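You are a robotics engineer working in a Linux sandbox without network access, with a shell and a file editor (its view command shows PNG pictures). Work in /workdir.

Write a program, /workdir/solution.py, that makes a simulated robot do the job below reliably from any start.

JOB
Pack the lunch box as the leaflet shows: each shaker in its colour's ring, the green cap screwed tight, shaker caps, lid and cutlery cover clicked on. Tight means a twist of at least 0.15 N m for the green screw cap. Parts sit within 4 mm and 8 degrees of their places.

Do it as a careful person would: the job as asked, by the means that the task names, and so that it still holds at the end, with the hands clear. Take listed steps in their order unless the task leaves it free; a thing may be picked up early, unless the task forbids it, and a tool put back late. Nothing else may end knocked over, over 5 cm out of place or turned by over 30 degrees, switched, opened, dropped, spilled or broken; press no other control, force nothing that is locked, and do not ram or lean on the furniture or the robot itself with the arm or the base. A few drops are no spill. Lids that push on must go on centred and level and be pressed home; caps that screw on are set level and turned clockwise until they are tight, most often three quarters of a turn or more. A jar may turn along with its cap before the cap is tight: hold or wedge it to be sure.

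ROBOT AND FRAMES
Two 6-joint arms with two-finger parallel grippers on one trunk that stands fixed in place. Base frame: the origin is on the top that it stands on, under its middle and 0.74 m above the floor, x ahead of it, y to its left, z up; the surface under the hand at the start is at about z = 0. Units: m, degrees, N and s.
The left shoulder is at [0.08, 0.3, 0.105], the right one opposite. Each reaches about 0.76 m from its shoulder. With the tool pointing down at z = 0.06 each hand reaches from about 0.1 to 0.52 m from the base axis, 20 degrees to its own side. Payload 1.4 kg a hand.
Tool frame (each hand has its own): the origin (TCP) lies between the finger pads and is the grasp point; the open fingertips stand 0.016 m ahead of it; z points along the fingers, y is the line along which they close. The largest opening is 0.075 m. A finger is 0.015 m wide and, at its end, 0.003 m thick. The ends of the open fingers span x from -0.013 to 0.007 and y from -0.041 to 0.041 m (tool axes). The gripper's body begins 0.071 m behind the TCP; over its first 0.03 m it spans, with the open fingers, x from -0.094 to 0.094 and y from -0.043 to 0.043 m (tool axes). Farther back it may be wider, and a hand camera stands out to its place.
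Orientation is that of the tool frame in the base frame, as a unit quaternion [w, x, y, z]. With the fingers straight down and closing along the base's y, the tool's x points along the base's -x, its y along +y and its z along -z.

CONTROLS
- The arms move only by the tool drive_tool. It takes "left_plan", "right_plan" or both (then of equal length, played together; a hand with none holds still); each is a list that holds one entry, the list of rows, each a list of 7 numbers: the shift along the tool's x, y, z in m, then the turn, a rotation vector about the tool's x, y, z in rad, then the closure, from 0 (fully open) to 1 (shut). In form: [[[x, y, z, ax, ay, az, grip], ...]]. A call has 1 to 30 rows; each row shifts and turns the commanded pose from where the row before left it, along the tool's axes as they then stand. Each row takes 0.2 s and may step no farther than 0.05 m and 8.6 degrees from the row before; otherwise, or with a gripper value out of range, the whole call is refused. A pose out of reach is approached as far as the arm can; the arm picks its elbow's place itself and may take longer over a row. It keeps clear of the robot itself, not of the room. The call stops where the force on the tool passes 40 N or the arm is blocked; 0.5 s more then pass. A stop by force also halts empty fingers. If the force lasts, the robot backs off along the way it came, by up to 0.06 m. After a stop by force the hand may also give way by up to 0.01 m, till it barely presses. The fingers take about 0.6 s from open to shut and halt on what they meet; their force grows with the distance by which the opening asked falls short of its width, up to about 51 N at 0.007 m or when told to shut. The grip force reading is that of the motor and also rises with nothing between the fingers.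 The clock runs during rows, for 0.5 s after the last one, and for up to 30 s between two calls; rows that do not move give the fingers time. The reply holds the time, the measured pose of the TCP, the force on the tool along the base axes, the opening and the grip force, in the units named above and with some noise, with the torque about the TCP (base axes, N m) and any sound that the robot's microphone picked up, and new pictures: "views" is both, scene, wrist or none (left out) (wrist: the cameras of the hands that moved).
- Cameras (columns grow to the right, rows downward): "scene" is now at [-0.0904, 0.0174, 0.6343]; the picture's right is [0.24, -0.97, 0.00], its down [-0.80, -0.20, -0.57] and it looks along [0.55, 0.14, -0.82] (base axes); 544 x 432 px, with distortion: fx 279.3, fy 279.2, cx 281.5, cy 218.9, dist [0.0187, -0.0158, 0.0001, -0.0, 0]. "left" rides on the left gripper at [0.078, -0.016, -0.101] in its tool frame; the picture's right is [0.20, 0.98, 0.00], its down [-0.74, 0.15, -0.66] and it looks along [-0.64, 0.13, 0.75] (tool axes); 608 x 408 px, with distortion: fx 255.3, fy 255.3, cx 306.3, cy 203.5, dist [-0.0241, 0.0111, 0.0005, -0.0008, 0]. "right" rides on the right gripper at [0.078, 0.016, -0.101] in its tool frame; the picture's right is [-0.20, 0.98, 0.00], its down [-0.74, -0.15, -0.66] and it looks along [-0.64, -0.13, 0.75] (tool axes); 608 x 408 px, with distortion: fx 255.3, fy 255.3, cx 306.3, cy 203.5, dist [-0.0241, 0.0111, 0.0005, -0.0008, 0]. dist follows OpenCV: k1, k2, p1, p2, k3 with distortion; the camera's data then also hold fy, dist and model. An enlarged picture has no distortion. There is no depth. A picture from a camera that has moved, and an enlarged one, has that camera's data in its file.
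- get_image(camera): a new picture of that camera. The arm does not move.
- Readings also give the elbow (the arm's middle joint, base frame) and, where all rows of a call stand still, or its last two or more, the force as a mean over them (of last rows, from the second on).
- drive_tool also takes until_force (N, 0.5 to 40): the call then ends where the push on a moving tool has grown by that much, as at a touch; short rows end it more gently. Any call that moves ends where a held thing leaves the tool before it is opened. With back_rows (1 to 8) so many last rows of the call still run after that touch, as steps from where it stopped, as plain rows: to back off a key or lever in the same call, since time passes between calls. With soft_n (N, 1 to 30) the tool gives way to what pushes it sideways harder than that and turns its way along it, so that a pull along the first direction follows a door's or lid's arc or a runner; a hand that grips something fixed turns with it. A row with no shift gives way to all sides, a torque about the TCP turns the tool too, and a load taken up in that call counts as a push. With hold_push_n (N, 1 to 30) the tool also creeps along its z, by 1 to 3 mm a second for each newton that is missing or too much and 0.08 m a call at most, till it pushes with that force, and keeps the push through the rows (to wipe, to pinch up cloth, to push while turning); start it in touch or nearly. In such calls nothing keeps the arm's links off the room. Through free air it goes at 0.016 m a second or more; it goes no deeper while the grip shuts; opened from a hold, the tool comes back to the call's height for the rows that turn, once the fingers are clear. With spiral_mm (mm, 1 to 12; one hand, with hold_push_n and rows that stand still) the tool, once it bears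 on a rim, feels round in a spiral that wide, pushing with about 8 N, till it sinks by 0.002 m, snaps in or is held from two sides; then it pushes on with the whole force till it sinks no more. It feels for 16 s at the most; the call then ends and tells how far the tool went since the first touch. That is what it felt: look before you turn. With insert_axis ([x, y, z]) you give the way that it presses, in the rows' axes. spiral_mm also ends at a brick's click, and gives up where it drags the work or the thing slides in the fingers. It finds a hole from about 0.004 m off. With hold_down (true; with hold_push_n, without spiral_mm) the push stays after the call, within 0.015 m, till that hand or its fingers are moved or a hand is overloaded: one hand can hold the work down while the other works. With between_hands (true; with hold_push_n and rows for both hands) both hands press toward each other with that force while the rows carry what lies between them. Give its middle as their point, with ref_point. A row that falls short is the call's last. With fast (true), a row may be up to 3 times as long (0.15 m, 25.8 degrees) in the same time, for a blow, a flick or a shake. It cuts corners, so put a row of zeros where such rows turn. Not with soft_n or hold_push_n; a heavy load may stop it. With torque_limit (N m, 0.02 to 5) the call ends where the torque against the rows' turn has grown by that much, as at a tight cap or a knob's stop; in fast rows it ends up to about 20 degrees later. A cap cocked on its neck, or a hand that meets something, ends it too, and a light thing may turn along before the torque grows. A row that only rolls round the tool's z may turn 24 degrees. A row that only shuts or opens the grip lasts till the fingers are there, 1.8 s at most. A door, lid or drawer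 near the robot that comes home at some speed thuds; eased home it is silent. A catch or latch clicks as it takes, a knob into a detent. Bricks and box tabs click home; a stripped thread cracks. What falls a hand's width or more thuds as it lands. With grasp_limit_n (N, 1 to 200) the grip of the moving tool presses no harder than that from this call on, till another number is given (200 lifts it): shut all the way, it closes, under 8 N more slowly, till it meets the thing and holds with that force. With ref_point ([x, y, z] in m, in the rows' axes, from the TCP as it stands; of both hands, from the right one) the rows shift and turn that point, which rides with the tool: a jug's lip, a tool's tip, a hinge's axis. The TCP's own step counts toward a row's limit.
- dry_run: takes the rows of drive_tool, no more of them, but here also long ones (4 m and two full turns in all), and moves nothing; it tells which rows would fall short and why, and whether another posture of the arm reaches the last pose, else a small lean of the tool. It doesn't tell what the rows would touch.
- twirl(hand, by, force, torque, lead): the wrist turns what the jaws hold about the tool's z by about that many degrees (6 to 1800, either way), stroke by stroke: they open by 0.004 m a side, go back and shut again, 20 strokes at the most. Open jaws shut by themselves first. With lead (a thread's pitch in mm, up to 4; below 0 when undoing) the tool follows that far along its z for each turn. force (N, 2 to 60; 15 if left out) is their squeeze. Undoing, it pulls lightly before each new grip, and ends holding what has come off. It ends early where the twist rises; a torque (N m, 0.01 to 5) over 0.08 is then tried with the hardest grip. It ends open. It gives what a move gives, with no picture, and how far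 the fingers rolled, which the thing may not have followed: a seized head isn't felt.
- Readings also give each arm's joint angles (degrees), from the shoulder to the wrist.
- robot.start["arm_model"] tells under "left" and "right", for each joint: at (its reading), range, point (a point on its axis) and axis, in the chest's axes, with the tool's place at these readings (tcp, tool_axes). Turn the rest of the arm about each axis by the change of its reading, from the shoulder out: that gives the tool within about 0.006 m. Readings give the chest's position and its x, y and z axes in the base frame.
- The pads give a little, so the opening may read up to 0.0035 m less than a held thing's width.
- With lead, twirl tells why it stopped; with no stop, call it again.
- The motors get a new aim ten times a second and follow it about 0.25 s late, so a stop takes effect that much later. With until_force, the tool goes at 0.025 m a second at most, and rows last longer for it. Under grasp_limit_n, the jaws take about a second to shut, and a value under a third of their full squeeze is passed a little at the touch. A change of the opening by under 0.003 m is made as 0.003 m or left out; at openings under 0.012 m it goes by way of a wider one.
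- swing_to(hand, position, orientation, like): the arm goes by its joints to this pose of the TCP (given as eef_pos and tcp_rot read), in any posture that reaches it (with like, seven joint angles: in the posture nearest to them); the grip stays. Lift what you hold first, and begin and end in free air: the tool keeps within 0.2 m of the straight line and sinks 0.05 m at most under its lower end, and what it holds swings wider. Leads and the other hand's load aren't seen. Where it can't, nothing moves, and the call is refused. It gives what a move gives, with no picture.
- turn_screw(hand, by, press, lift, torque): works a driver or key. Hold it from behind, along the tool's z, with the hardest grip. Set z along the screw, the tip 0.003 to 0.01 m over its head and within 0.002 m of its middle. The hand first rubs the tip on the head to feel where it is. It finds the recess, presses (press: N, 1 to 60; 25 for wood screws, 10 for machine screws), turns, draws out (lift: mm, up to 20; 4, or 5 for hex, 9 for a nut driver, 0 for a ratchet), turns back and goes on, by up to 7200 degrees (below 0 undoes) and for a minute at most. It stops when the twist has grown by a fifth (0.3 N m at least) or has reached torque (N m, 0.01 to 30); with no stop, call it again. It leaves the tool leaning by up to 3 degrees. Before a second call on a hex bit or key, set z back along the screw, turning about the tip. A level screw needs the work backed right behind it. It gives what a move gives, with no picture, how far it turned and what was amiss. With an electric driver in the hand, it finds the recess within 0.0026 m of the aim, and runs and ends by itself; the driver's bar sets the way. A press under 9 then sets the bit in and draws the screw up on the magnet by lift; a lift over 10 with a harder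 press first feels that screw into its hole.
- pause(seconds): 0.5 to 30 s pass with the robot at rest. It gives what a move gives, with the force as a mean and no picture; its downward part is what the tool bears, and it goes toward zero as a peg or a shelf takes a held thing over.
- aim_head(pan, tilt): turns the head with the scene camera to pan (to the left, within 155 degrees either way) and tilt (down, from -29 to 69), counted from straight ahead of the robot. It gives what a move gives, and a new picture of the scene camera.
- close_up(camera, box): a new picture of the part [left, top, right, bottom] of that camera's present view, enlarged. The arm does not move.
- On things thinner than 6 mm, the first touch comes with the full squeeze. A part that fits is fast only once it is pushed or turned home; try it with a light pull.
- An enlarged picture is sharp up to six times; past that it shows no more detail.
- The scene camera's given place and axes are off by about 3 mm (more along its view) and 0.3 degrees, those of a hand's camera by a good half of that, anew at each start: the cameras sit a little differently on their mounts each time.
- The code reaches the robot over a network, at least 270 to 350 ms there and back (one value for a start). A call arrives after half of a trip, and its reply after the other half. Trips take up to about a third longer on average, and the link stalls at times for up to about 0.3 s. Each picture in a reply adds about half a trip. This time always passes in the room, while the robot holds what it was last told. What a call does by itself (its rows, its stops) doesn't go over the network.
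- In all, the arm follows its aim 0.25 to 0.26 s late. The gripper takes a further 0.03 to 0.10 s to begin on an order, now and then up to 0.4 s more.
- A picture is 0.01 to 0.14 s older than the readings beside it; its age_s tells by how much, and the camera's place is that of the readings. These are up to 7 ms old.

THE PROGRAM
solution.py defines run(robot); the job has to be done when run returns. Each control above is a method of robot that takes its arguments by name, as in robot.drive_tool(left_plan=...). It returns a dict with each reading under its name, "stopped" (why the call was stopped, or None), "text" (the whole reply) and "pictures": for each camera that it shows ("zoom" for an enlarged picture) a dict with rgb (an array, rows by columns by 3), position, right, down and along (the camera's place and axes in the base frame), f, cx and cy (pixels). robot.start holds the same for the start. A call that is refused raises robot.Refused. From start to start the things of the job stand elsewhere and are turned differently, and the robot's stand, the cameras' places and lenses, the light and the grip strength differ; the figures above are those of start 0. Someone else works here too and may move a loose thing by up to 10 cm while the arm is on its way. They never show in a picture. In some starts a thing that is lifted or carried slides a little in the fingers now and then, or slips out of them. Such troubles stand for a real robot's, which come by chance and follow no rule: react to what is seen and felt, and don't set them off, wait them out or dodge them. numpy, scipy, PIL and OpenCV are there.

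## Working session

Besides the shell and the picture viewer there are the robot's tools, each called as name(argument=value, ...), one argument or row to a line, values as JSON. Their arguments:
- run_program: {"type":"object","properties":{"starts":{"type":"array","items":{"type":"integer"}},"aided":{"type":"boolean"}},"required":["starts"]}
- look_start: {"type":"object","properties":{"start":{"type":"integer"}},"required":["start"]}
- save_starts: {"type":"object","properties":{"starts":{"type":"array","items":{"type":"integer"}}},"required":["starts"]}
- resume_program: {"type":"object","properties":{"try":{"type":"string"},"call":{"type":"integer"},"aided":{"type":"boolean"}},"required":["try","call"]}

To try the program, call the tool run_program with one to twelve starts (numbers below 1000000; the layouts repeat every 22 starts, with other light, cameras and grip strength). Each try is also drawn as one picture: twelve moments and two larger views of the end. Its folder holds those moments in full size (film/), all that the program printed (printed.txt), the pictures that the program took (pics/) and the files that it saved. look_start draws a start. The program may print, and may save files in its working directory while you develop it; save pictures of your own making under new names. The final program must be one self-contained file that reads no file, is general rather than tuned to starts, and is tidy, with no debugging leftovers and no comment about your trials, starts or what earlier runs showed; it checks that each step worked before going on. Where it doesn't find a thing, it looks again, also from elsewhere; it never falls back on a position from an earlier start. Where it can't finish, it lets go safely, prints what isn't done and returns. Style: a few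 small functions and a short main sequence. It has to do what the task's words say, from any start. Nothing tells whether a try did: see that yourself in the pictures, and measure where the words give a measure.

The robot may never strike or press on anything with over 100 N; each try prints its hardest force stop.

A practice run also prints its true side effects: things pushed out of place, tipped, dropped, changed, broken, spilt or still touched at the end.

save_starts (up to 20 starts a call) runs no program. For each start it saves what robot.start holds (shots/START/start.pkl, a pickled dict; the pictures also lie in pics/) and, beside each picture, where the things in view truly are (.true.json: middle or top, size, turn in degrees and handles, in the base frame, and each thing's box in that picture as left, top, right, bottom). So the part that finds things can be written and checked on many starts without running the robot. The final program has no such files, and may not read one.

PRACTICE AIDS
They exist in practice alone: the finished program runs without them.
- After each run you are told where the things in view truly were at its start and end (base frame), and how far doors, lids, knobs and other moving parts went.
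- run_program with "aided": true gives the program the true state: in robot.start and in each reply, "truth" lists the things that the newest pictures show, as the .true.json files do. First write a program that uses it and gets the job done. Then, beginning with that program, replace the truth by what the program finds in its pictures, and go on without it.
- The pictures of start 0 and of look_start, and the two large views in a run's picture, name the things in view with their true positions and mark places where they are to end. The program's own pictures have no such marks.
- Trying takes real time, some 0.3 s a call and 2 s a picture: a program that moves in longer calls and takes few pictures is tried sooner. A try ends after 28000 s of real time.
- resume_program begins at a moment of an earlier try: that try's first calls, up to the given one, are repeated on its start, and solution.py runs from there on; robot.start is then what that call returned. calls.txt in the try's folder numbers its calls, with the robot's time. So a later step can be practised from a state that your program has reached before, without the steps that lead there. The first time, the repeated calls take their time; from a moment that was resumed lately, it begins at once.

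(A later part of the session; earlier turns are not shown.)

```bash
cd /workdir; cat src/i_route.py src/j_calibrate.py src/k_plan.py
```

```text
# ---------------------------------------------------------------- ways for the arms

TUCKED = np.array([-75, -15, 75, 75, 90, 0.0])
PARKED = np.array([-145, 50, 30, 80, 90, 0.0])


def held_by(scene, arm):
    return next((part for part in scene.parts.values() if part.carrier is arm), None)


def other_arm(scene, arm):
    return scene.arms[1 - scene.arms.index(arm)]


def slack(joints):
    """How far joint angles are from the ends of their ranges."""
    return np.minimum(joints - LOWEST, HIGHEST - joints).min(-1)


def ease(arm, tool):
    """How far a pose of the tool is from all limits of the arm, in about degrees."""
    joints = arm.solve(tool)
    spare = slack(joints)
    if spare < 0 or any(abs(joints - refused).max() < 8 for refused in arm.refused):
        return min(spare, -1)
    return min(spare, crowding(arm.hand, tool_at(arm.hand, joints)) / 2 + 1.5)


def room(scene, tools, points, margins, *but):
    """For each of some poses: how far points that ride with it keep from everything but the parts named."""
    tools = np.array(tools)
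    placed = points @ tools[:, :3, :3].transpose(0, 2, 1) + tools[:, None, :3, 3]
    return clearance(placed, margins, scene.bodies(*but) + [(STAND, np.eye(4))])


def outfit(scene, arm):
    """Points all over a hand and its load, and how far to keep things from each."""
    points, margins = hand_points(arm.hand, arm.opening)
    held = held_by(scene, arm)
    load = carried(held.offset, held.kind.hem) if held else np.zeros((0, 3))
    return np.r_[points, load], np.r_[margins, np.zeros(len(load))]


def pinch(scene, arm, path):
    """By how much the hand and its load lack room along a path of joint angles: in all, and at the worst."""
    legs = [np.linspace(start, end, int(abs(end - start).max() / 3) + 2) for start, end in zip(path, path[1:])]
    tools = np.array([arm.tool(joints) for joints in np.concatenate(legs)])
    gaps = np.minimum(room(scene, tools, *outfit(scene, arm), held_by(scene, arm)), [crowding(arm.hand, tool) + 15 for tool in tools])
    gone = np.r_[0, norm(np.diff(tools[:, :3, 3], axis=0), axis=1).cumsum()]
    needed = np.minimum(np.minimum(gaps[0] + 0.1 * gone, gaps[-1] + 0.1 * (gone[-1] - gone)), 18) - 2
    lack = np.maximum(needed - gaps, 0)
    return lack @ lack, lack.max()


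def posture_for(arm, tool):
    return np.clip(arm.solve(tool), LOWEST + 2, HIGHEST - 2)


def raised(arm, joints, height, radius):
    """A posture like this one, with the tool at least so high and at most so far out."""
    tool = arm.tool(joints)
    out = tool[:2, 3] - foot(arm.hand)[:2]
    return posture_for(arm, shift(*out * min(radius / norm(out) - 1, 0), max(height - tool[2, 3], 0)) @ tool)


def route(scene, arm, joints):
    """A clear path to a posture, without its end: up, over and down, and bent at random for as long as that helps."""
    ends, tried, chance = (arm.goal, joints), [], np.random.default_rng(0)
    hang, far = outfit(scene, arm)[0][:, 2].max(), apart(*map(arm.tool, ends)) > 100
    for height, radius in product((0, 60, 85, 115, 160, 210)[int(far):], (np.inf, 330)):
        first, last = ([raised(arm, end, height + hang, out) for out in (np.inf, radius)] for end in ends)
        vias = [*first, (first[1] + last[1]) / 2, *last[::-1]]
        tried.append((pinch(scene, arm, [ends[0], *vias, ends[1]]), vias))
        if tried[-1][0][0] == 0:
            return vias
    lack, vias = min(tried, key=lambda item: item[0])
    for which in chance.integers(len(vias), size=300):
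        if lack[1] > 2:
            tool = arm.tool(vias[which])
            tool = pose(tool[:3, 3] + chance.normal(0, 18, 3), (0, 0, chance.normal(0, 15))) @ shift(*-tool[:3, 3]) @ tool
            bent = [*vias[:which], posture_for(arm, tool), *vias[which + 1:]]
            lack, vias = min((lack, vias), (pinch(scene, arm, [ends[0], *bent, ends[1]]), bent), key=lambda item: item[0])
    if lack[1] > 12:
        raise Trouble(f'there is no clear way for the {arm.hand} arm')
    return vias


def stow(scene, arm, posture=TUCKED):
    """Takes an arm out of the way."""
    if abs(arm.goal - posture).max() > 5:
        near, far = (np.r_[max(joints[0], -130), TUCKED[1:]] for joints in (arm.goal, posture))
        arm.follow([*route(scene, arm, near), near, far, posture])


def travel(scene, arm, tool, within=np.inf):
    """Takes an arm's tool to a pose in free air."""
    stow(scene, other_arm(scene, arm))
    if arm.goal[0] < PARKED[0] + 5:
        stow(scene, arm)
    joints = arm.solve(tool)
    if slack(joints) < -1:
        raise Trouble(f'the {arm.hand} arm cannot reach that far')
    arm.land(tool, within, route(scene, arm, joints) if abs(joints - arm.goal).max() > 3 else ())
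# ---------------------------------------------------------------- calibrating the arms

def in_sight(view, part, within=420):
    """Whether a view shows a part's middle from near by."""
    way = part.pose[:3, 3] + (0, 0, part.kind.height / 2) - view.eye
    hidden = cast(view.screens, view.eye, way[None] / norm(way))[0][0] < norm(way)
    return norm(way) < within and view.inside(view.pixels(view.eye + way), 15) and not hidden


def viewpoints(scene, arm, landmarks, count):
    """Some tool poses, as unlike as can be, that are well clear of everything and have many landmarks in sight."""
    chance = np.random.default_rng(0)
    places = np.array([part.pose[:3, 3] for part in landmarks])
    worth = np.array([3 if part.kind.radius > 60 else 1 for part in landmarks])
    points, margins = hand_points(arm.hand, WIDEST)
    found = []
    for joints in chance.uniform((-80, -10, 25, 35, 65, -100), (110, 70, 135, 85, 115, 100), (3000, 6)):
        tool = arm.tool(joints)
        local = carried(inv(tool @ arm.mount), places)
        seen = (abs(local[:, :2]) < local[:, 2:] * (1.0, 0.65)).all(1) & (norm(local, axis=1) < 380)
        if 95 < tool[2, 3] < 170 and lean(tool @ DOWN) < 40 and scene.beyond(tool[:3, 3]) < 30 and seen.sum() > 1 and crowding(arm.hand, tool) > 30:
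            found.append((seen @ worth, joints, tool))
    gaps = room(scene, [tool for _, _, tool in found], points, margins + 20)
    found = [item for item, gap in zip(found, gaps) if gap > 19]
    chosen = [max(found, key=lambda item: item[0])]
    while len(chosen) < count:
        chosen.append(max(found, key=lambda item: min(item[0], 5) * min(norm((item[1] - other[1]) / (2, 1, 1.5, 1.5, 1, 3)) for other in chosen)))
    return [tool for _, _, tool in sorted(chosen, key=lambda item: item[1][0])]


def marks(view, part, at):
    """The points of a part that its fit pins down in a view, and their pixels: the middle, or the ends of a big one."""
    points = part.kind.solids[0].middle[None]
    if part.kind.radius > 60:
        points = Outline(view, part.kind.solids, at, most=100).points
        points = points[np.unique((points[:, :2] @ [[1, 1, -1, -1], [1, -1, 1, -1]]).argmax(0))] if len(points) else points
    return [(view, part, point, pixel) for point, pixel in zip(points, view.pixels(carried(at, points)))]


def adjust(arm, sightings):
    """Finds the arm's errors and the landmarks' places that best explain the sightings. Gives the typical miss."""
    views, parts = (list(dict.fromkeys(item[k] for item in sightings)) for k in (0, 1))
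    of_view, of_part = ([among.index(item[k]) for item in sightings] for k, among in enumerate((views, parts)))
    points = np.array([part.pose[:3, :3] @ point for _, part, point, _ in sightings])
    places = np.array([part.pose[:3, 3] for part in parts])
    slopes = np.array([(pixel - view.centre) / view.focal for view, _, _, pixel in sightings])
    spread = np.r_[ERROR_SPREAD, np.ravel([(part.doubt, part.doubt, 3 if part.kind.soft else 0.2, 2) for part in parts])]

    @lru_cache
    def cameras(errors):
        return inv([arm.camera(view.joints, np.array(errors)) for view in views])[of_view]

    def misses(scaled):
        errors, moves = np.split(scaled * spread, [len(ERROR_SPREAD)])
        moves = moves.reshape(-1, 4)
        turned = Rotation.from_euler('z', moves[of_part, 3], degrees=True).apply(points)
        placed = np.c_[turned + (places + moves[:, :3])[of_part], np.ones(len(points))]
        local = np.einsum('nij,nj->ni', cameras(tuple(USUAL_ERRORS + errors)), placed)
        return np.r_[(local[:, :2] / local[:, 2:3] - slopes).ravel() / 0.0025, scaled]

    scaled = np.zeros(len(spread))
    for tolerance in (12, 2):
        scaled = least_squares(misses, scaled, loss='cauchy', f_scale=tolerance, max_nfev=15).x
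    errors, moves = np.split(scaled * spread, [len(ERROR_SPREAD)])
    arm.errors = USUAL_ERRORS + errors
    for view in views:
        arm.place(view)
    return {part: shift(*move[:3]) @ part.pose @ turn(z=move[3]) for part, move in zip(parts, moves.reshape(-1, 4))}, np.median(abs(misses(scaled)[:2 * len(points)]))


def find_fingers(arm, views):
    """Finds where the camera sits on the hand, from the open fingertips in its pictures."""
    views = [copy(view) for view in views]
    for view in views:
        view.pose, view.screens = arm.stated_mount, []
    fit = Fit(views, FINGERTIPS, np.eye(4), (2, 2, 2.5, 0, 0, 0), 5, most=300)
    print(arm.hand, 'fingers', round(fit.score, 2), twist(fit.pose)[:3].round(1))
    arm.mount = inv(fit.pose) @ arm.stated_mount


def calibrate(scene, arm):
    """Looks at the things from many sides, and finds the errors of the arm that make all the pictures agree."""
    landmarks = [part for part in scene.parts.values() if part.known and part.kind.holds and 'divider' not in part.name]
    views = []
    for tool in viewpoints(scene, arm, landmarks, 12):
        with suppress(Trouble):
            travel(scene, arm, tool)
            views.append(arm.look())
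    find_fingers(arm, views[::2])
    pairs = [(view, part) for view in map(arm.place, views) for part in landmarks if in_sight(view, part)]
    found = [(view, part, pick_out(scene, part, [view], part.pose[:2, 3], 45)) for view, part in pairs]
    poses, miss = adjust(arm, [mark for view, part, at in found if at is not None for mark in marks(view, part, at)])
    for span in (6, 2.5):
        sightings = []
        for view, part in pairs:
            loose = (span, span, span, 1, 1, 1) if part.kind.radius > 60 else (span, span, 1, 0, 0, 2)
            fit = Fit([view], part.kind.solids, poses.get(part, part.pose), loose, span, scene.bodies(part), most=250)
            if fit.score > 0.55:
                sightings += marks(view, part, fit.pose)
        poses, miss = adjust(arm, sightings)
        print(arm.hand, len(sightings), round(miss, 2), arm.errors.round(2))
    for part, at in poses.items():
        part.put(at)
        part.doubt = 1.5
# ---------------------------------------------------------------- choosing how to hold things

# `grasp` is the tool's pose in the thing's frame. It leans by `tilt` along the jaws and by `sway` across them.
Hold = namedtuple('Hold', 'arm grasp width gape tilt sway')
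STROKE = 30


def holds(scene, part, sways=None):
    """The ways to hold a part, each with its cost. A ball takes any lean, anything else is set askew by a sway."""
    (low, high), ball = part.kind.pads, part.kind is TOMATO
    for tilt, sway in product((0, 12, -12, 24, -24, 35, -35, 45, -45, -55), sways or ((0, 13, -13) if ball else (0,))):
        axes = turn(y=-tilt) @ DOWN
        x, _, z = carried(axes, PAD).T
        pad = pose((0, 0, (low + high) / 2), (sway, 0, 0)) @ shift(-x[z - z.min() < high - low].mean(), 0, (low - high) / 2 - z.min())
        for (angle, along, across, width), arm in product(part.kind.holds, scene.arms):
            cost = (tilt / 15) ** 2 + (sway / (15 if ball else 7)) ** 2 + 5 * part.failures.count((arm.hand, tilt))
            gape = width + 5 + (0 if ball else abs(sway) / 2)
            yield cost, Hold(arm, turn(z=angle) @ shift(along, across) @ pad @ axes, width, gape, tilt, sway)


def headroom(scene, part, at):
    """How far a part has to rise from a pose to be clear over all that is near."""
    near = [other for other in scene.parts.values() if other is not part and other.known and other.kind is not LEAFLET
            and apart(other.pose, at) < other.kind.radius + part.kind.radius + 20]
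    return max([other.pose[2, 3] + other.kind.height + 10 - at[2, 3] for other in near] + [part.kind.height - part.kind.pads[0] + 18, 30])


def stance(scene, part, at, hold):
    """Of the tool poses for a hold on a part at a pose, the best: its cost and the pose."""
    rise = headroom(scene, part, at)
    strokes = (-STROKE, STROKE) if part.kind is GREEN_CAP and at[2, 3] > 20 else ()
    options = []
    for spin in np.arange(0, 360, part.kind.period or 15):
        tool = at @ turn(z=spin) @ hold.grasp
        if ease(hold.arm, tool) > 1:
            tools = [shift(z=up) @ tool for up in (0, 8, 20, rise)] + [at @ turn(z=spin + by) @ hold.grasp for by in strokes]
            spare = min(ease(hold.arm, each) for each in (tool, *tools[3:]))
            if spare > 1:
                options.append((max(2 - spare / 5, 0) ** 2 + (hold.arm.solve(tool)[5] / 150) ** 2, tools))
    if not options:
        return np.inf, None
    costs, tools = (np.array(column) for column in zip(*options))
    gaps = room(scene, np.concatenate(tools), *hand_points(hold.arm.hand, hold.gape), part).reshape(len(tools), -1).min(1)
    costs += np.maximum(8 - gaps, 0) ** 2 / 6 + np.maximum(1.5 - gaps, 0) ** 2 * 5
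    return costs.min(), tools[costs.argmin(), 0]


def rated(scene, part, at, options):
    """Pairs of cost and hold, with the cost of a stance at a pose added; the best first."""
    options = [(cost + stance(scene, part, at, hold)[0], hold) for cost, hold in options]
    return sorted((option for option in options if option[0] < 100), key=lambda option: option[0])


def free_spots(scene, part):
    """The poses on the table where a part would lie well clear of all others."""
    spots = np.array([pose((x, y, 0), (0, 0, angle)) for x in range(100, 520, 20) for y in range(-460, 720, 20)
                      for angle in np.arange(0, part.kind.period or 1, 30)])
    outline = part.kind.hem[:len(part.kind.hem) // 2]
    spots = spots[[scene.beyond(carried(spot, outline)).max() < 20 for spot in spots]]
    points = np.concatenate([outline * (share, share, 0) + (0, 0, 13) for share in (1, 0.65, 0.25)])
    gaps = [room(scene, batch, points, np.full(len(points), 16), part) for batch in np.array_split(spots, len(spots) // 100)]
    return spots[np.concatenate(gaps) > 0]


def stretch(arm, points, least, most):
    """How far some points lie nearer to an arm or farther from it than is handy."""
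    distance = norm(points[..., :2] - foot(arm.hand)[:2], axis=-1)
    return np.maximum(least - distance, 0) + np.maximum(distance - most, 0)


def plan(scene, part, target):
    """How to take a part to a target: the hold, and the spot where it first has to be put down for another, if any."""
    takes, gives = (rated(scene, part, at, holds(scene, part)) for at in (level(part.pose), target))
    if not gives:
        raise Trouble(f'no hand can get at the place of the {part.name}')
    best = [(cost, hold, None) for cost, hold in rated(scene, part, target, takes)[:1]] or [(np.inf, None, None)]
    if not takes and not part.kind.thin:
        takes = rated(scene, part, level(part.pose), holds(scene, part, (14, -14) if part.kind is COVER else (14, -14, 26, -26)))
    if not takes:
        return None, None
    if best[0][0] > takes[0][0] + gives[0][0] + 8 and not part.kind.thin:
        spots = free_spots(scene, part)
        awkward = sum(stretch(each[0][1].arm, spots[:, :3, 3], 250, 370) for each in (takes, gives))
        for spot in spots[np.argsort(awkward + 0.05 * norm(spots[:, :2, 3] - target[:2, 3], axis=1))[:60:4]]:
            first, second = (rated(scene, part, spot, each[:4]) for each in (takes, gives))
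            if first and second:
                best.append((first[0][0] + second[0][0] + 8, first[0][1], spot))
    cost, hold, spot = min(best, key=lambda option: option[0])
    print('plan', part.name, round(cost, 1), hold and (hold.arm.hand, hold.tilt + hold.sway / 100), None if spot is None else twist(spot)[[0, 1, 5]].round(), round(takes[0][0], 1), round(gives[0][0], 1))
    if hold is None:
        raise Trouble(f'there is no way to bring the {part.name} to its place')
    return hold, spot
```

```bash
cd /workdir; cat src/l_moves.py
```

```text
# ---------------------------------------------------------------- keeping track of things

def refit(scene, part, view, loose, span, pivot=None):
    return Fit([view], part.kind.solids, part.pose, loose, span, scene.bodies(part), pivot, 1500 if part.kind.radius > 70 else 500)


def freedom(part, sideways):
    """How far a part that lies by itself may be from where it is thought to be."""
    height = 10 if part.adrift else 2.5 if part.kind.soft else 1.2
    tilt = 0 if not part.kind.period else 4 if part.adrift or part.kind is FRITTATA else 0.3
    return sideways, sideways, height, tilt, tilt, 3 if part.kind.period else 0


def locate(scene, part, view):
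    """Finds a part in a picture, where it was or else round about, and first what it rides on. Gives how far it was off."""
    expected, root = part.pose, part.root
    fit = refit(scene, root, view, freedom(root, 2 * root.doubt), 2 + 2 * root.doubt)
    if fit.score < 0.65:
        at = pick_out(scene, root, [view], root.pose[:2, 3], 140)
        print('  search', root.name, round(fit.score, 2), fit.count, None if at is None else twist(inv(root.pose) @ at).round(1))
        if at is None:
            root.lose()
            raise Trouble(f'the {root.name} is not where it was')
        root.put(at)
        fit = refit(scene, root, view, freedom(root, 3), 4)
    root.put(fit.pose)
    root.doubt = 1.5
    print('  locate', root.name, round(fit.score, 2), fit.count, twist(inv(expected) @ part.pose).round(1))
    if part is not root:
        part.put(refit(scene, part, view, (0.5, 0.5, 0.3, 0, 0, 0), 2).pose, part.carrier)
    return norm((part.pose - expected)[:3, 3])


def keep_up(scene, view):
    """Follows the loose things in a picture that someone has moved."""
    for part in scene.loose():
        if part.known and not part.kind.thin and in_sight(view, part, 300):
            fit = refit(scene, part, view, freedom(part, 2 * part.doubt), 2 + 2 * part.doubt)
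            if fit.score < 0.35 and fit.count > 25 and (at := pick_out(scene, part, [view], part.pose[:2, 3], 120)) is not None:
                print('  moved', part.name, round(fit.score, 2), twist(inv(part.pose) @ at).round(1))
                part.put(at)
                part.doubt = 3


def check_hold(scene, part):
    """Finds how a part lies in the fingers."""
    arm, kind = part.carrier, part.kind
    view = arm.look(part.hem if kind.radius < 70 else None)
    tilts = (1, 2, 1) if kind.height > 20 or kind.period else (0, 0, 0)
    loose = (0, 0.8, 0, 0.5, 0, 0.5) if kind.thin else (2.5, 0.8, 0, 0, 0, 0) if kind is TOMATO else (2.5, 0.8, 2.5, *tilts)
    fit = refit(scene, part, view, loose, 5, arm.pose)
    if fit.score < 0.7:
        fit = max(fit, refit(scene, part, view, np.multiply(loose, (3, 1, 3, 1, 4, 1)), 12, arm.pose), key=lambda each: each.score)
    scene.robot.keep(view, part, fit)
    print('  in hand', part.name, round(fit.score, 2), fit.count, twist(inv(arm.pose) @ fit.pose @ inv(part.offset)).round(1))
    part.put(fit.pose, arm)


def blur(scene, arm, part, tool):
    """How loosely a picture taken with the tool at this pose would pin a part down."""
    view, held = copy(arm.frame), held_by(scene, arm)
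    view.pose = tool @ arm.mount
    view.screens = hand_bodies(tool, arm.opening) + ([(held.kind.solids, tool @ held.offset)] if held else [])
    outline = Outline(view, part.kind.solids[:1], part.pose, most=150)
    if outline.coloured.sum() < 15:
        return np.inf
    slope = outline.misses(part.pose)[1][outline.coloured]
    doubt = np.diag(inv(slope.T @ slope * min(20 / len(slope), 0.5) + np.diag([0.1, 0.1, 1, 5, 5, 1])))
    return np.sqrt(doubt[0] + doubt[1] + doubt[5] * np.radians(part.kind.radius) ** 2 * bool(part.kind.period))


def look_at(scene, arm, part, above):
    """A picture of a part from a pose over it, or from the best pose near by if that one shows it badly."""
    best, middle = (blur(scene, arm, part, above), above), level(above)
    print('  blur', part.name, round(best[0], 2))
    if best[0] > (1 if part.kind.thin else 1.7):
        attitudes = [inv(middle) @ above] + [turn(x=180)] * (not held_by(scene, arm))
        tools = [middle @ turn(z=spin) @ shift(*aside) @ attitude for attitude in attitudes for spin in (0, 40, -40, 80, -80)
                 for aside in product((0, -50, 60, 150), (0, 70, -70, 150, -150), (15, 70))]
        gaps = room(scene, tools, *outfit(scene, arm), held_by(scene, arm))
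        options = [(blur(scene, arm, part, tool) + norm(twist(inv(above) @ tool)) / 500, tool)
                   for tool, gap in zip(tools, gaps) if gap > 10 and ease(arm, tool) > 3]
        best = min([best, *options], key=lambda option: option[0])
        print('  side view', round(best[0], 2), twist(inv(middle) @ best[1] @ inv(above) @ middle).round())
    travel(scene, arm, best[1])
    view = arm.look()
    keep_up(scene, view)
    return view


def seek(scene):
    """Finds the things of the job that are missing: from the head, with the arms in two postures, then from the hands."""
    def missing():
        return [part for part in scene.loose() if not part.known]

    for posture in (PARKED, TUCKED):
        if missing():
            for arm in scene.arms:
                stow(scene, arm, posture)
            survey(scene, missing())
    for arm in scene.arms:
        for tool in viewpoints(scene, arm, [part for part in scene.parts.values() if part.known], 10) if missing() else ():
            if missing():
                travel(scene, arm, tool)
                view = arm.look()
                for part in missing():
                    if (at := pick_out(scene, part, [view], view.eye[:2], 400)) is not None:
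                        part.put(at)
    if missing():
        raise Trouble('not found: ' + ', '.join(part.name for part in missing()))


# ---------------------------------------------------------------- picking up and putting down

def poise(scene, part, at, hold):
    """The tool's pose for a hold on a part at a pose, and the pose clear above that."""
    cost, tool = stance(scene, part, at, hold)
    if cost > 130:
        raise Trouble(f'the {hold.arm.hand} hand cannot get there with the {part.name}')
    return tool, shift(z=headroom(scene, part, at)) @ tool


def widest(scene, part, hold, tool):
    """The opening that leaves the fingers most play between a part and what is round it."""
    def play(opening):
        gap = room(scene, [tool, shift(z=12) @ tool], *hand_points(hold.arm.hand, opening), part).min()
        return min(gap + 1, (opening - hold.width) / 2) + 0.03 * opening

    return max(np.minimum(hold.gape + np.arange(0, 13, 2), WIDEST), key=play)


def approach(scene, part, hold):
    """Brings the open hand over a part, following it if it has been moved. Gives the tool's pose for the grip."""
    arm, off = hold.arm, np.inf
    for _ in range(6):
        tool, above = poise(scene, part, level(part.pose), hold)
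        if off > 15:
            arm.closure = 1 - min(hold.gape + 25, WIDEST) / WIDEST
            off = locate(scene, part, look_at(scene, arm, part, above))
            continue
        arm.closure = 1 - widest(scene, part, hold, tool) / WIDEST
        travel(scene, arm, above, 1.5)
        if part.kind.thin or blur(scene, arm, part, arm.pose) > 3:
            return tool
        before = level(part.pose)
        off = locate(scene, part, arm.look(part.hem if part.kind.radius < 70 else None))
        if off < 3:
            return level(part.pose) @ inv(before) @ tool
    raise Trouble(f'the {part.name} does not keep its place')


def take(scene, part, hold):
    """Takes hold of a part where it lies."""
    arm = hold.arm
    part.failures.append((arm.hand, hold.tilt))
    tool = approach(scene, part, hold)
    arm.settle(tool)
    arm.grip(0, part.kind.force)
    print('  grasp', part.name, twist(inv(tool) @ arm.pose).round(1), 'opening', round(arm.opening, 1), hold.width)
    if not -4.5 < arm.opening - hold.width < (6 if part.kind is FRITTATA else 2.5) + abs(hold.sway) / 2 or arm.opening < 1.2:
        arm.grip(hold.gape + 10)
        arm.slide(shift(z=headroom(scene, part, part.pose)) @ tool)
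        raise Trouble(f'the fingers missed the {part.name}')
    part.failures.pop()
    miss, part.origin = inv(arm.pose) @ tool, level(part.pose)
    part.carrier, part.offset, part.hold, part.adrift = arm, shift(miss[0, 3], 0, miss[2, 3]) @ inv(hold.grasp), hold, False


def fetch(scene, part, hold):
    """Picks a part up and lifts it clear."""
    take(scene, part, hold)
    hold.arm.slide(shift(z=headroom(scene, part, part.pose)) @ hold.arm.tool(hold.arm.goal))


def let_go(scene, part, carrier=None):
    """Opens the fingers a little and draws them up."""
    arm = part.carrier
    arm.relax()
    part.put(part.pose, carrier)
    arm.grip(part.hold.gape, part.kind.force)
    arm.slide(shift(z=headroom(scene, part, part.pose)) @ arm.tool(arm.goal))


def set_down(scene, part, spot):
    """Puts a held part down."""
    arm = part.carrier
    tool, above = poise(scene, part, spot, part.hold)
    travel(scene, arm, above, 0.8 if part.kind.thin else np.inf)
    if not part.hold.sway:
        check_hold(scene, part)
    tool = tool @ inv(part.hold.grasp) @ inv(part.offset)
    arm.settle(tool)
    let_go(scene, part)
    part.put(level(part.pose, spot[2, 3]))
    part.doubt = 3


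def free_hands(scene):
    """After trouble: puts back what a hand still holds, and gives up as lost what it doesn't hold any more."""
    for arm in scene.arms:
        if part := held_by(scene, arm):
            arm.grip(0, part.kind.force)
            if arm.opening > max(part.hold.width - 6, 1.2):
                set_down(scene, part, part.origin)
            else:
                part.lose(0)
                arm.grip(WIDEST)


def draw_near(scene, part):
    """Draws a part that no hand can take toward the nearer arm, with the shut fingertips pressing on a corner of its top."""
    arm = min(scene.arms, key=lambda each: norm(part.pose[:3, 3] - foot(each.hand)))
    top, options = part.kind.solids[0].points.max(0), []
    for corner in carried(part.pose, [np.maximum(top - (14, 12, 0), 0) * (i, j, 1) for i in (-1, 1) for j in (-1, 1)]):
        outward = heading(corner - foot(arm.hand))
        for tilt, roll, veer in product((25, 35, 45, 52, 58), (0, 90, -90), (0, 25, -25)):
            tool = pose(corner, (0, 0, outward)) @ turn(y=-tilt) @ DOWN @ pose((0, 0, -16), (0, 0, roll))
            pull = turn(z=outward + veer) @ shift(x=-110) @ turn(z=-outward - veer)
            tools = [shift(z=35) @ tool, shift(z=-4) @ tool, pull @ tool]
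            if min(ease(arm, each) for each in tools) > 2:
                gap = min(room(scene, tools, *hand_points(arm.hand, 0), part).min(),
                          room(scene, [pull @ part.pose @ shift(z=12)], part.kind.hem * (1, 1, 0), np.full(len(part.kind.hem), 8), part)[0])
                options.append((tilt / 10 + abs(veer) / 20 + max(8 - gap, 0), tools[0], pull))
    if not options or part.kind.thin:
        raise Trouble(f'no hand can get at the {part.name}')
    _, above, pull = min(options, key=lambda option: option[0])
    before = level(part.pose)
    print('draw', _, arm.solve(above).round(), above[:3, 3].round(), pull[:2, 3].round())
    if locate(scene, part, look_at(scene, arm, part, above)) < 15:
        above = level(part.pose) @ inv(before) @ above
        arm.grip(0, 50)
        travel(scene, arm, above, 3)
        arm.slide(shift(z=-35) @ above, 4)
        arm.press(6)
        arm.slide(pull @ arm.tool(arm.goal), 6)
        arm.relax()
        arm.slide(shift(z=40) @ arm.tool(arm.goal))
        part.put(pull @ part.pose)
        locate(scene, part, look_at(scene, arm, part, arm.tool(arm.goal)))


def shove_plan(scene, cost):
    """A hold on the box and a pose to slide it to by that hold, where it costs clearly less than now; or None."""
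    box = scene['box']
    inside = [part for part in scene.parts.values() if part.root is box]
    start, takes = level(box.pose, 0), rated(scene, box, level(box.pose, 0), holds(scene, box))
    moves = np.array(list(product(range(-108, 109, 12), range(-108, 109, 12), range(-100, 101, 10))))
    moves = moves[norm(moves[:, :2], axis=1) < 115]
    costs = cost(np.array([start @ pose((x, y, 0), (0, 0, angle)) for x, y, angle in moves])) + 0.1 * norm(moves, axis=1)
    rim = np.concatenate([np.c_[BOX.solids[0].rim(80)[0], np.full(80, z)] for z in (5, 16)])
    least = min(room(scene, [start], rim, np.zeros(len(rim)), *inside)[0], 8) - 1
    for x, y, angle in moves[np.argsort(costs)[:(costs < 0.7 * cost(start[None])[0]).sum()]]:
        way = np.array([start @ pose((share * x, share * y, 0), (0, 0, share * angle)) for share in np.linspace(1, 0, 9)])
        if all(room(scene, part, rim, np.zeros(len(rim)), *inside).min() > gap for part, gap in ((way[:1], 12), (way, least))):
            for _, hold in takes[:8]:
                tools = way @ hold.grasp
                if min(ease(hold.arm, tool) for tool in [shift(z=35) @ tools[0], *tools]) > 2 and \
                        room(scene, tools, *hand_points(hold.arm.hand, hold.gape), *inside).min() > 5:
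                    return hold, way[0]


def make_room(scene, places):
    """Slides the box by its wall, if places in it lie too near an arm's foot or too far from both."""
    box = scene['box']

    def awkward(poses):
        points = places @ poses[:, :3, :3].transpose(0, 2, 1) + poses[:, None, :3, 3]
        return np.min([stretch(arm, points, 190, 400) for arm in scene.arms], 0).max(1)

    if awkward(box.pose[None])[0] > 28 and (found := shove_plan(scene, awkward)):
        (hold, end), start = found, box.pose
        print('room', twist(inv(start) @ end).round(), awkward(np.array([start, end])).round(), hold.arm.hand, hold.tilt)
        take(scene, box, hold)
        try:
            if apart(box.pose, start) < 10:
                way = twist(inv(level(box.pose)) @ level(end, box.pose[2, 3] + 0.5))
                hold.arm.follow([hold.arm.solve(level(box.pose) @ pose(share * way[:3], share * way[3:]) @ inv(box.offset))
                                 for share in np.linspace(0, 1, 40)[1:]])
        finally:
            let_go(scene, box)
        box.put(level(box.pose, 0))
        box.doubt = 3


# ---------------------------------------------------------------- fitting parts

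def aim_at(scene, part, step):
    """Carries a part over its place and measures both. Gives the part's target, turned as suits the hand."""
    arm, base = part.carrier, scene[step.base]
    for _ in range(3):
        tool, above = poise(scene, part, base.pose @ step.offset, part.hold)
        offset = inv(base.pose) @ tool @ inv(part.hold.grasp)
        view = look_at(scene, arm, base.root, above)
        check_hold(scene, part)
        if locate(scene, base, view) < 15:
            return base.pose @ offset
    raise Trouble(f'the {base.name} does not keep its place')


def way_in(kind):
    """The poses, from its target, that a part goes through. A divider dips one end in and draws the box home by it."""
    if not kind.thin:
        return [shift(z=6)]
    dip = np.degrees(5 / kind.radius)
    return [pose((x, 0, z), (0, share * dip, 0)) for x, z, share in ((-3, 48, 1), (-3, 38.5, 1), (2.5, 38.5, 1), (2, 30, 1), (1, 20, 0.3), (0, 6, 0))]


def rest(part, target):
    return part.pose[2, 3] - target[2, 3] < 5.5


def seat(part, target):
    part.carrier.press(5)
    return rest(part, target)


def click(part, target):
    """Presses a part home, harder and harder, till it snaps."""
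    arm = part.carrier
    for force in (5, 12, 18, 24, 30, 35):
        if arm.snapped or force > 5 and part.pose[2, 3] - target[2, 3] > 7:
            break
        try:
            arm.press(force)
        except Trouble:
            break
        print('  press', force, twist(inv(target) @ part.pose).round(1))
    return arm.snapped


def stroke(part, target, grasp, force):
    """Turns a held cap once under a push, and takes a new grip for the next turn. Gives the torque that it took."""
    arm, torque = part.carrier, 0
    with suppress(Trouble):
        arm.press(force)
        arm.slide(target @ turn(z=-STROKE) @ grasp, 4)
        torque = arm.torque
        print('  turn', force, arm.torque, round(twist(arm.pose @ inv(arm.tool(arm.goal)))[5], 2), twist(inv(target) @ part.pose).round(1), arm.robot.last[arm.hand + '_contact_force'])
    return torque


def screw(part, target):
    """Screws a cap on in short strokes, pressing so that its pot stays put, till the wrist feels that it is tight."""
    arm, torques = part.carrier, [0, 0]
    arm.press(5)
    if part.pose[2, 3] - target[2, 3] > 8:
        return False
    grasp = shift(z=1.5) @ inv(level(part.pose)) @ arm.pose
    for count in range(18):
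        torques.append(stroke(part, target, grasp, 26 if torques[-1] > 0.12 or count > 11 else 14))
        if min(torques[-2:]) > 0.13 and torques[-1] > 0.28 or min(torques[-4:]) > 0.2:
            return True
        arm.relax()
        arm.grip(part.hold.width + 7)
        arm.slide(target @ turn(z=STROKE) @ grasp, 8)
        arm.grip(0, part.kind.force)
    return False


def insert(scene, part, step):
    """Lowers a held part into its place and makes it fast. Tries a little beside it where it catches on a rim."""
    arm = part.carrier
    for nudge in ((0, 0), (0, 0), (2, 0), (-2, 0), (0, 2), (0, -2)):
        target = aim_at(scene, part, step) @ shift(*nudge)
        tools = [target @ offset @ inv(part.offset) for offset in (*way_in(part.kind), shift())]
        above = shift(z=max(target[2, 3] + headroom(scene, part, target) - (tools[0] @ part.offset)[2, 3], 0)) @ tools[0]
        travel(scene, arm, above, 0.8)
        arm.snapped = False
        for tool in tools[:-1]:
            arm.slide(tool, 3)
            print('    at', twist(inv(target) @ part.pose).round(1))
        arm.settle(tools[-1])
        print('  down', twist(inv(target) @ part.pose).round(1))
        if step.finish(part, target):
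            return
        print('  caught', twist(inv(target) @ part.pose).round(1))
        arm.relax()
        arm.slide(above)
    part.failures.append((arm.hand, part.hold.tilt))
    raise Trouble(f'the {part.name} does not go into its place')


def verify(scene, step, view):
    """Measures where a part that has been put in lies, and counts it as loose again if that isn't its place."""
    part, base = scene[step.part], scene[step.base]
    tilt = 0 if part.kind is TOMATO else 2
    fit = refit(scene, part, view, (2.5, 2.5, 1, tilt, tilt, 4 if part.kind.period else 0), 6)
    off = twist(inv(part.like(base.pose @ step.offset)) @ fit.pose)
    print('  verify', part.name, round(fit.score, 2), fit.count, off.round(1))
    if fit.count < 25:
        return
    if fit.score < 0.45 or norm(off[:3]) > 3.3 or norm(off[3:]) > 6.5:
        scene.done.discard(part.name)
        part.put(fit.pose)
        part.adrift, part.doubt = True, 5
        raise Trouble(f'the {part.name} does not sit right')
    if step.finish is rest:
        part.put(fit.pose, base)
```

```bash
cd /workdir; cat src/m_job.py; cat solution.py; cat dev/harness.py dev/lib.py dev/sh.sh dev/ed.py
```

```text
# ---------------------------------------------------------------- the job

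# What goes where, in the leaflet's order: the part, its base, its pose on the base, and how it is made fast.
Step = namedtuple('Step', 'part base offset finish')
STEPS = [
    Step('long divider', 'box', shift(z=FLOOR), seat),
    Step('short divider', 'box', pose((0, 0, FLOOR), (0, 0, 90)), seat),
    Step('frittata 1', 'box', shift(-81.5, -ROW, FLOOR), rest),
    Step('frittata 2', 'box', shift(-30.5, -ROW, FLOOR), rest),
    Step('ice pack', 'box', shift(-55.75, ROW, FLOOR), rest),
    *(Step(f'tomato {k + 1}', 'box', shift(x, -ROW, FLOOR), rest) for k, x in enumerate(SEATS_X)),
    Step('pepper shaker', 'box', shift(PEPPER_X, ROW, FLOOR), seat),
    Step('salt shaker', 'box', shift(SALT_X, ROW, FLOOR), seat),
    Step('pot', 'box', shift(POT_X, ROW, FLOOR), seat),
    Step('black cap', 'pepper shaker', shift(z=36), click),
    Step('white cap', 'salt shaker', shift(z=36), click),
    Step('green cap', 'pot', shift(z=34), screw),
    Step('lid', 'box', shift(z=34), click),
    Step('spoon', 'lid', shift(0, 13.3, 25), rest),
    Step('fork', 'lid', shift(0, -13.3, 25), rest),
    Step('cover', 'lid', shift(z=32.5), click),
]


def get_ready(scene):
    """Finds the things, and measures the arms' errors on them."""
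    for arm in scene.arms:
        stow(scene, arm, PARKED)
    survey(scene, scene.parts.values())
    scene.stake_out()
    scene['box'].period = 180
    for arm in scene.arms:
        calibrate(scene, arm)


def inspect(scene, base):
    """Looks from the head whether all that has been put in a base is still in its place."""
    for arm in scene.arms:
        stow(scene, arm, PARKED)
    view, = head_view(scene, heading(base.pose[:, 3] - HEAD), lambda whole: [whole.crop(base.hem)])
    before, base.doubt = base.pose, 5
    if locate(scene, base, view) > 15:
        before, base.doubt = base.pose, 7
    try:
        for step in STEPS:
            if step.base == base.name and step.part in scene.done:
                verify(scene, step, view)
    finally:
        base.put(before)


def pack(scene, step):
    """Takes one part to its place, by way of the table if it needs another hold."""
    part, base = scene[step.part], scene[step.base]
    if part.kind in (LID, COVER):
        inspect(scene, base)
    elif base.kind is BOX:
        make_room(scene, np.array([each.offset[:3, 3] for each in STEPS if each.base == 'box' and each.part not in scene.done]))
    for _ in range(5):
        hold, spot = plan(scene, part, base.pose @ step.offset)
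        if hold is None:
            draw_near(scene, part)
            continue
        fetch(scene, part, hold)
        if spot is None:
            break
        set_down(scene, part, spot)
    else:
        raise Trouble(f'the {part.name} needs too many holds')
    insert(scene, part, step)
    let_go(scene, part, base)
    part.put(part.like(base.pose @ step.offset), base)
    scene.done.add(part.name)
    if part.kind is LID:
        part.put(base.pose @ step.offset)
        base.put(base.pose, part)
    elif step.finish in (rest, seat):
        view = look_at(scene, hold.arm, part, hold.arm.tool(hold.arm.goal))
        locate(scene, base, view)
        verify(scene, step, view)


def work(scene):
    """Does the steps in their order, each again after trouble, till all are done or one has failed too often."""
    troubles = []
    while (step := next((step for step in STEPS if step.part not in scene.done), None)) and troubles.count(step.part) < 7:
        print('---', step.part, '#', scene.robot.n)
        try:
            free_hands(scene)
            seek(scene)
            pack(scene, step)
            scene.robot.mark(scene, step)
        except Trouble as trouble:
            print('TROUBLE', trouble)
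            troubles.append(step.part)


def finish(scene):
    """Empties the hands, takes them clear, and tells what is left."""
    for _ in range(3):
        try:
            free_hands(scene)
            for arm in scene.arms:
                stow(scene, arm)
            break
        except Trouble as trouble:
            print(trouble)
    left = [step.part for step in STEPS if step.part not in scene.done]
    print('Not done: ' + ', '.join(left) if left else 'The lunch box is packed.')


def run(robot):
    scene = Scene(robot)
    get_ready(scene)
    work(scene)
    finish(scene)
import sys; sys.path.insert(0,'/workdir/dev')
from harness import *
@main
def run(R):
    scene=R.scene=Scene(R)
    get_ready(scene); save(scene,'calibrated')
    R.aim_head(pan=heading(scene['box'].pose[:,3]-HEAD)*.6,tilt=55)
    log('survey',survey_errors(R,scene))
    work(scene); finish(scene)
"""Development wrapper: logs calls, saves fit overlays, pickles the scene at checkpoints."""
import sys,traceback,types
sys.path.insert(0,'/workdir/dev')
import lib
from lib import *
G=lib.__dict__
LOG=open('log.txt','w',buffering=1)
def log(*a): print(*a,file=LOG)
KNOWN={'time','chest position','chest axes','head pan, tilt',''}
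class Rec:
    def __init__(s,robot): s.r=robot; s.Refused=robot.Refused; s.start=robot.start; s.n=0; s.truth={}; s.log=[]; s.t=0; s.kept=[]; s.lags=[]; s.see(robot.start)
    scene=None; cap=800
    def keep(s,view,part,fit):
        v=copy(view); v.__dict__={k:x for k,x in v.__dict__.items() if k not in('smooth','tint','screens')}; v._likeness={}
        s.kept.append(dict(n=s.n,view=v,name=part.name,guess=fit.guess,pose=fit.pose,tool=part.carrier.pose,hand=part.carrier.hand,parts={n:p.pose for n,p in s.scene.parts.items() if p.known},truth=dict(s.fresh)))
    def mark(s,scene,step):
        log('  TRUE',inbox(s,scene[step.part])); save(scene,step.part)
    def see(s,r):
        seen={}
        for t in r.get('truth') or []: seen.setdefault(t['name'],[]).append(t)
        s.truth.update(seen); s.fresh=seen
    def __getattr__(s,n):
        if n.startswith('__'): raise AttributeError(n)
        def f(**k):
            s.n+=1
            if s.n>s.cap: raise KeyboardInterrupt('cap')
            r=getattr(s.r,n)(**k); s.see(r); s.last=r; s.t=r.get('time',s.t)
            s.log.append((s.n,n,{a:b for a,b in k.items()},{a:b for a,b in r.items() if a not in('pictures',)}))
            if n=='drive_tool' and s.scene:
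                for a in s.scene.arms:
                    if a.hand+'_plan' in k: s.lags.append((s.n,a.hand,a.joints.copy(),joints_for(a.hand,reading(r,a.hand)),a.aim.copy(),a.goal.copy(),a.sense.copy(),0,a.push,len(k[a.hand+'_plan'][0])))
            if r.get('stopped'): log('#%d STOP'%s.n,r['stopped'])
            t=r.get('text','')
            for l in t.split('\n'):
                if l.split(':')[0] not in KNOWN and not l.startswith(('stops so far','stopped in','left_','right_','left joints','right joints')) and n in('drive_tool','swing_to'): log('#%d'%s.n,l[:200])
            return r
        return f
TRUE={'box':'lunch box','lid':'lunch box lid','cover':'cutlery cover','frittata':'frittata square','tomato':'orange tomato','pot':'dressing pot','green cap':'green screw cap','white cap':'white shaker cap','black cap':'black shaker cap','spoon':'travel spoon','fork':'travel fork'}
def true_of(R,part):
    n=part.name.rstrip(' 123'); T=[truth_pose(t) for t in R.truth.get(TRUE.get(n,n),[])]
    return min(T,key=lambda t:norm(t[:3,3]-part.pose[:3,3])) if T and part.known else None
def err(R,part,at=None):
    t=true_of(R,part); at=part.pose if at is None else at
    if t is None: return None
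    return np.r_[at[:3,3]-t[:3,3],wrapped(heading(at[:,0])-heading(t[:,0]),part.kind.period) if part.kind.period else 0].round(1)
def save(scene,name):
    ix={id(a):a.hand for a in scene.arms}; ix.update({id(p):p.name for p in scene.parts.values()})
    d=dict(n=scene.robot.n,origin=getattr(scene,'origin',os.getcwd()),arms=[{k:v for k,v in a.__dict__.items() if k not in('robot','frame')} for a in scene.arms],
      parts={n:dict({k:v for k,v in p.__dict__.items() if k not in('kind','carrier','hold')},carrier=ix.get(id(p.carrier))) for n,p in scene.parts.items()},
      scene={k:v for k,v in scene.__dict__.items() if k not in('robot','arms','parts')})
    pickle.dump(d,open('ck_%s.pkl'%name.replace(' ','_'),'wb')); log('== checkpoint',name,'call',scene.robot.n,'t',scene.robot.t,'cpu %.0f'%time.process_time())
def load(R,f):
    d=pickle.load(open(f,'rb')); scene=Scene.__new__(Scene); scene.robot=R; scene.arms=[]; scene.__dict__.update(d.get('scene',{})); scene.origin=d.get('origin',os.path.dirname(f))
    for a in d['arms']:
        arm=Arm.__new__(Arm); arm.__dict__.update(push=0,refused=[],heard=''); arm.__dict__.update(a); arm.robot=R; scene.arms.append(arm)
        if 'frame' not in a: arm.frame=View(load_pic(scene.origin+'/pics/000_%s.png'%arm.hand))
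        else: arm.frame=a['frame']
    scene.parts={n:Part(n,G['THINGS'][n]) for n in d['parts']}
    ix={a.hand:a for a in scene.arms}; ix.update(scene.parts)
    for n,p in d['parts'].items(): scene.parts[n].__dict__.update(p,carrier=ix.get(p['carrier']))
    if R is not None: R.n=d['n']; R.scene=scene
    return scene
def main(fn):
    def run(robot):
        R=Rec(robot); G['print']=log
        try: fn(R)
        except BaseException: traceback.print_exc(file=LOG); print(traceback.format_exc()[-600:])
        pickle.dump(R.log,open('log.pkl','wb')); pickle.dump(R.lags,open('lags.pkl','wb')); pickle.dump([dict(k,view=k['view'].__dict__) for k in R.kept],open('kept.pkl','wb')); import resource; print('calls',R.n,'t',R.t,'cpu %.0f'%time.process_time(),'MB',resource.getrusage(0).ru_maxrss//1000)
    return run
# ---- overlays of every fit made through refit
_refit=G['refit']; os.makedirs('fits',exist_ok=True)
def refit(scene,part,view,*a,**k):
    f=_refit(scene,part,view,*a,**k)
    if scene.robot is not None and getattr(f,'outlines',None):
        im=cv2.resize(view.rgb,None,fx=2,fy=2,interpolation=cv2.INTER_CUBIC); o=f.outlines[0]; P=view.pixels(carried(f.pose,o.points))*2+.5
        for p,c in zip(P,o.coloured): cv2.circle(im,(int(p[0]*16),int(p[1]*16)),14,(255,0,255) if c else (255,255,0),-1,cv2.LINE_AA,4)
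        lo=np.maximum(P.min(0)-60,0).astype(int); hi=(P.max(0)+60).astype(int)
        refit.n+=1; cv2.imwrite('fits/%03d_%d_%s.jpg'%(scene.robot.n,refit.n%10,part.name.replace(' ','_')),im[lo[1]:hi[1],lo[0]:hi[0],::-1])
    return f
refit.n=0; G['refit']=refit
def inbox(R,part,base='lunch box'):
    n=part.name.rstrip(' 123'); T=R.truth.get(TRUE.get(n,n),[]); b=R.truth.get(base)
    if not T or not b or not part.known: return None
    t=min(T,key=lambda t:norm(truth_pose(t)[:3,3]-part.pose[:3,3]))
    return '%s tilt %s top %.0f%s'%(twist(inv(truth_pose(b[0]))@truth_pose(t))[[0,1,2,5]].round(1),t['tilt'],1000*t['foot_top_z'][1],'' if t['name'] in R.fresh and base in R.fresh else ' stale')
def survey_errors(R,scene):
    E={n:err(R,p) if p.known else 'MISSING' for n,p in scene.parts.items() if p.kind.holds}
    G_=[e for e in E.values() if isinstance(e,np.ndarray)]
    if not G_: return [n for n,e in E.items() if isinstance(e,str)]
    m=np.median(G_,0)*(1,1,0,0)
    return m[:2],{n:e if isinstance(e,str) else (e-m).round() for n,e in E.items() if isinstance(e,str) or e is not None and abs(e-m).max()>4}
import glob,os
os.environ.setdefault('OMP_NUM_THREADS','1'); os.environ.setdefault('OPENBLAS_NUM_THREADS','1')
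for _f in sorted(glob.glob('/workdir/src/*.py')): exec(compile(open(_f).read(),_f,'exec'))
import pickle,time,json
from mont import mont,plot
np.set_printoptions(precision=2,suppress=True,linewidth=170)
def draw(view,items,s=2,crop=None):
    im=cv2.resize(view.rgb,None,fx=s,fy=s,interpolation=cv2.INTER_CUBIC); allp=[]
    for k,(solids,at) in enumerate(items):
        o=Outline(view,solids,at,[it for j,it in enumerate(items) if j!=k],most=900)
        for p,c in zip(view.pixels(carried(at,o.points)),o.coloured):
            cv2.circle(im,(int((p[0]*s+(s-1)/2)*16),int((p[1]*s+(s-1)/2)*16)),14,(255,0,255) if c else (255,255,0),-1,cv2.LINE_AA,4); allp.append(p*s)
    if crop and allp:
        lo=np.maximum(np.min(allp,0)-crop,0).astype(int); hi=(np.max(allp,0)+crop).astype(int); im=im[lo[1]:hi[1],lo[0]:hi[0]]
    return im
def truth_pose(t): return pose(np.r_[1000*np.array(t['centre'][:2]),1000*t['foot_top_z'][0]],(0,0,t['yaw']))
def reading(r,h):
    q=r[h+'_tcp_rot']; return pose(1000*np.array(r[h+'_eef_pos']),Rotation.from_quat([q[1],q[2],q[3],q[0]]).as_rotvec(degrees=True))
def load_pic(f):
    p=json.load(open(f[:-4]+'.json')); p['rgb']=cv2.imread(f)[:,:,::-1].copy(); return p
def ortho(views,z=10,x=(-150,750),y=(-650,1000),s=2):
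    X,Y=np.meshgrid(np.arange(x[1],x[0],-s),np.arange(y[1],y[0],-s),indexing='ij'); P=np.stack([X,Y,np.full(X.shape,z)],-1)
    out=np.zeros(X.shape+(3,),np.uint8); best=np.zeros(X.shape)
    for v in views:
        uv=v.pixels(P); w=np.minimum(uv,v.size-uv).min(-1); im=cv2.remap(v.rgb,*np.float32(uv).transpose(2,0,1),cv2.INTER_LINEAR)
        m=w>best; out[m]=im[m]; best[m]=w[m]
    return out
L () 
{ 
    awk "/--- $2/{c++} c>=1" runs/$1/log.txt | sed 's/  */ /g' | grep -v "blur\| at \[" | head -${3:-40} | cut -c1-160
}
def sub(f,a,b,n=1):
    s=open('/workdir/src/'+f).read(); assert s.count(a)>=1,(f,a); open('/workdir/src/'+f,'w').write(s.replace(a,b) if n==0 else s.replace(a,b,n))
def between(f,a,b,new):
    s=open('/workdir/src/'+f).read(); i=s.index(a); j=s.index(b,i) if b else len(s); open('/workdir/src/'+f,'w').write(s[:i]+new+s[j:])
```

```bash
cd /workdir; source dev/sh.sh; ls runs | tail -12; L 021_start24 "long divider" 110
```

```text
020_start0
020_start13
020_start16
020_start2
020_start3
020_start4
021_start22
021_start24
021_start26
021_start27
021_start35
021_start38
--- long divider # 79
room [-48. -0. 0. 0. -0. -90.] [106. 0.] left 0
 locate box 0.87 844 [-0.7 -1.3 -0.4 0.1 -0.1 0.4]
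 locate box 0.86 830 [ 0.1 -0. 0.4 0.1 -0.1 -0. ]
 grasp box [ 0.4 0.2 0.4 -0.2 0.1 -0.1] opening 2.7 3
plan long divider 0.9 ('left', 0.0) None 0.7 0.2
 side view 0.76 [ 0. 0. 15. -0. -0. 40.]
 locate long divider 0.95 311 [-0.7 2.1 -0.8 0.1 -0. -0.3]
 grasp long divider [ 0.9 -0.5 2.7 0.3 0.3 0. ] opening 2.7 3
 in hand long divider 1.0 133 [ 0. 0.8 0. 0. -0. -0.2]
 locate box 0.85 549 [-1.6 -0.1 0.9 0.1 0. -0.1]
 down [ 0.8 -0.2 0.5 0.1 -0.3 0.1]
 side view 0.76 [ 0. 0. 15. 0. 0. 40.]
 locate box 0.71 798 [-0.5 -0.7 0.4 0. -0. 0.1]
 verify long divider 0.94 348 [-0.9 0.3 -0. 0.4 0.7 0.1]
 TRUE [0. 0. 4. 0.] tilt 0 top 40
== checkpoint long divider call 123 t 319.4 cpu 36
--- short divider # 123
plan short divider 0.6 ('left', 0.0) None 0.6 0.0
 side view 0.66 [-0. 0. 15. -0. -0. 40.]
 locate short divider 0.98 193 [-0.4 1.3 -1.3 0.1 0. 0.1]
 grasp short divider [0.3 0.1 0.4 0. 0.2 0. ] opening 2.7 3
 in hand short divider 0.97 183 [ 0. 0.2 -0. -0.4 0. -0.7]
 locate box 0.86 795 [ 0.9 1.7 -0.7 0.1 0.3 -0.2]
 down [-2.4 0.1 9.7 0.1 0. 0.2]
 caught [-2.3 0.1 9.3 0.1 0. 0.2]
 in hand short divider 0.44 191 [ 0. 1.9 -0. 0.3 -0. 1.5]
 locate box 0.85 812 [ 0.2 0.4 -0.2 0.1 0.2 -0. ]
 down [-2.1 1.6 9.4 0.2 0.3 -0.3]
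 caught [-1.8 1.6 9. 0.2 0.2 -0.3]
 in hand short divider 0.45 189 [-0. 0. 0. 0.9 -0. 0.8]
 locate box 0.87 823 [-0.2 -0.1 0.3 0. 0.1 -0. ]
 down [-1.3 1.7 8.2 0. 0.2 -0.4]
 caught [-1.2 1.7 7.7 0.1 0. -0.4]
 in hand short divider 0.68 194 [-0. -0.1 0. 1.4 0. 1. ]
 locate box 0.87 821 [-0.1 -0. -0.3 0. 0.1 -0. ]
 down [-1.2 1.7 8.7 0.1 0.2 -0.5]
 caught [-1.1 1.7 8.4 0.1 0. -0.5]
 in hand short divider 0.71 191 [-0. 0.1 0. 1.1 0. 0.8]
 locate box 0.89 827 [-0.1 0.2 0.2 0. 0. 0. ]
 down [-2.5 -0.2 8.5 0. 0.3 0.6]
 caught [-2.4 -0.5 8.3 0. 0.4 0.5]
 in hand short divider 0.71 194 [-0. 0.2 0. 0.4 0. 0.2]
 locate box 0.87 805 [ 0. -0. -0.1 0. 0. -0. ]
 down [ 6.2 -0.6 12.1 0.4 -1.8 0.3]
 caught [ 5.9 -0.8 11.4 0.4 -1.6 0.3]
TROUBLE the short divider does not go into its place
--- short divider # 235
 in hand short divider 0.1 191 [ 0. 0.4 0. -0.1 0. 0.1]
plan short divider 2.5 ('left', 12.0) None 2.5 0.6
 side view 0.65 [ -9. -49. 15. 0. -0. 80.]
 search short divider 0.43 223 None
TROUBLE the short divider is not where it was
--- short divider # 247
TROUBLE no hand can get at the short divider
--- short divider # 268
TROUBLE no hand can get at the short divider
--- short divider # 268
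TROUBLE no hand can get at the short divider
--- short divider # 268
TROUBLE no hand can get at the short divider
--- short divider # 268
TROUBLE no hand can get at the short divider
Not done: short divider, frittata 1, frittata 2, ice pack, tomato 1, tomato 2, tomato 3, pepper shaker, salt shaker, pot, black cap, white cap, green cap, lid, 
```

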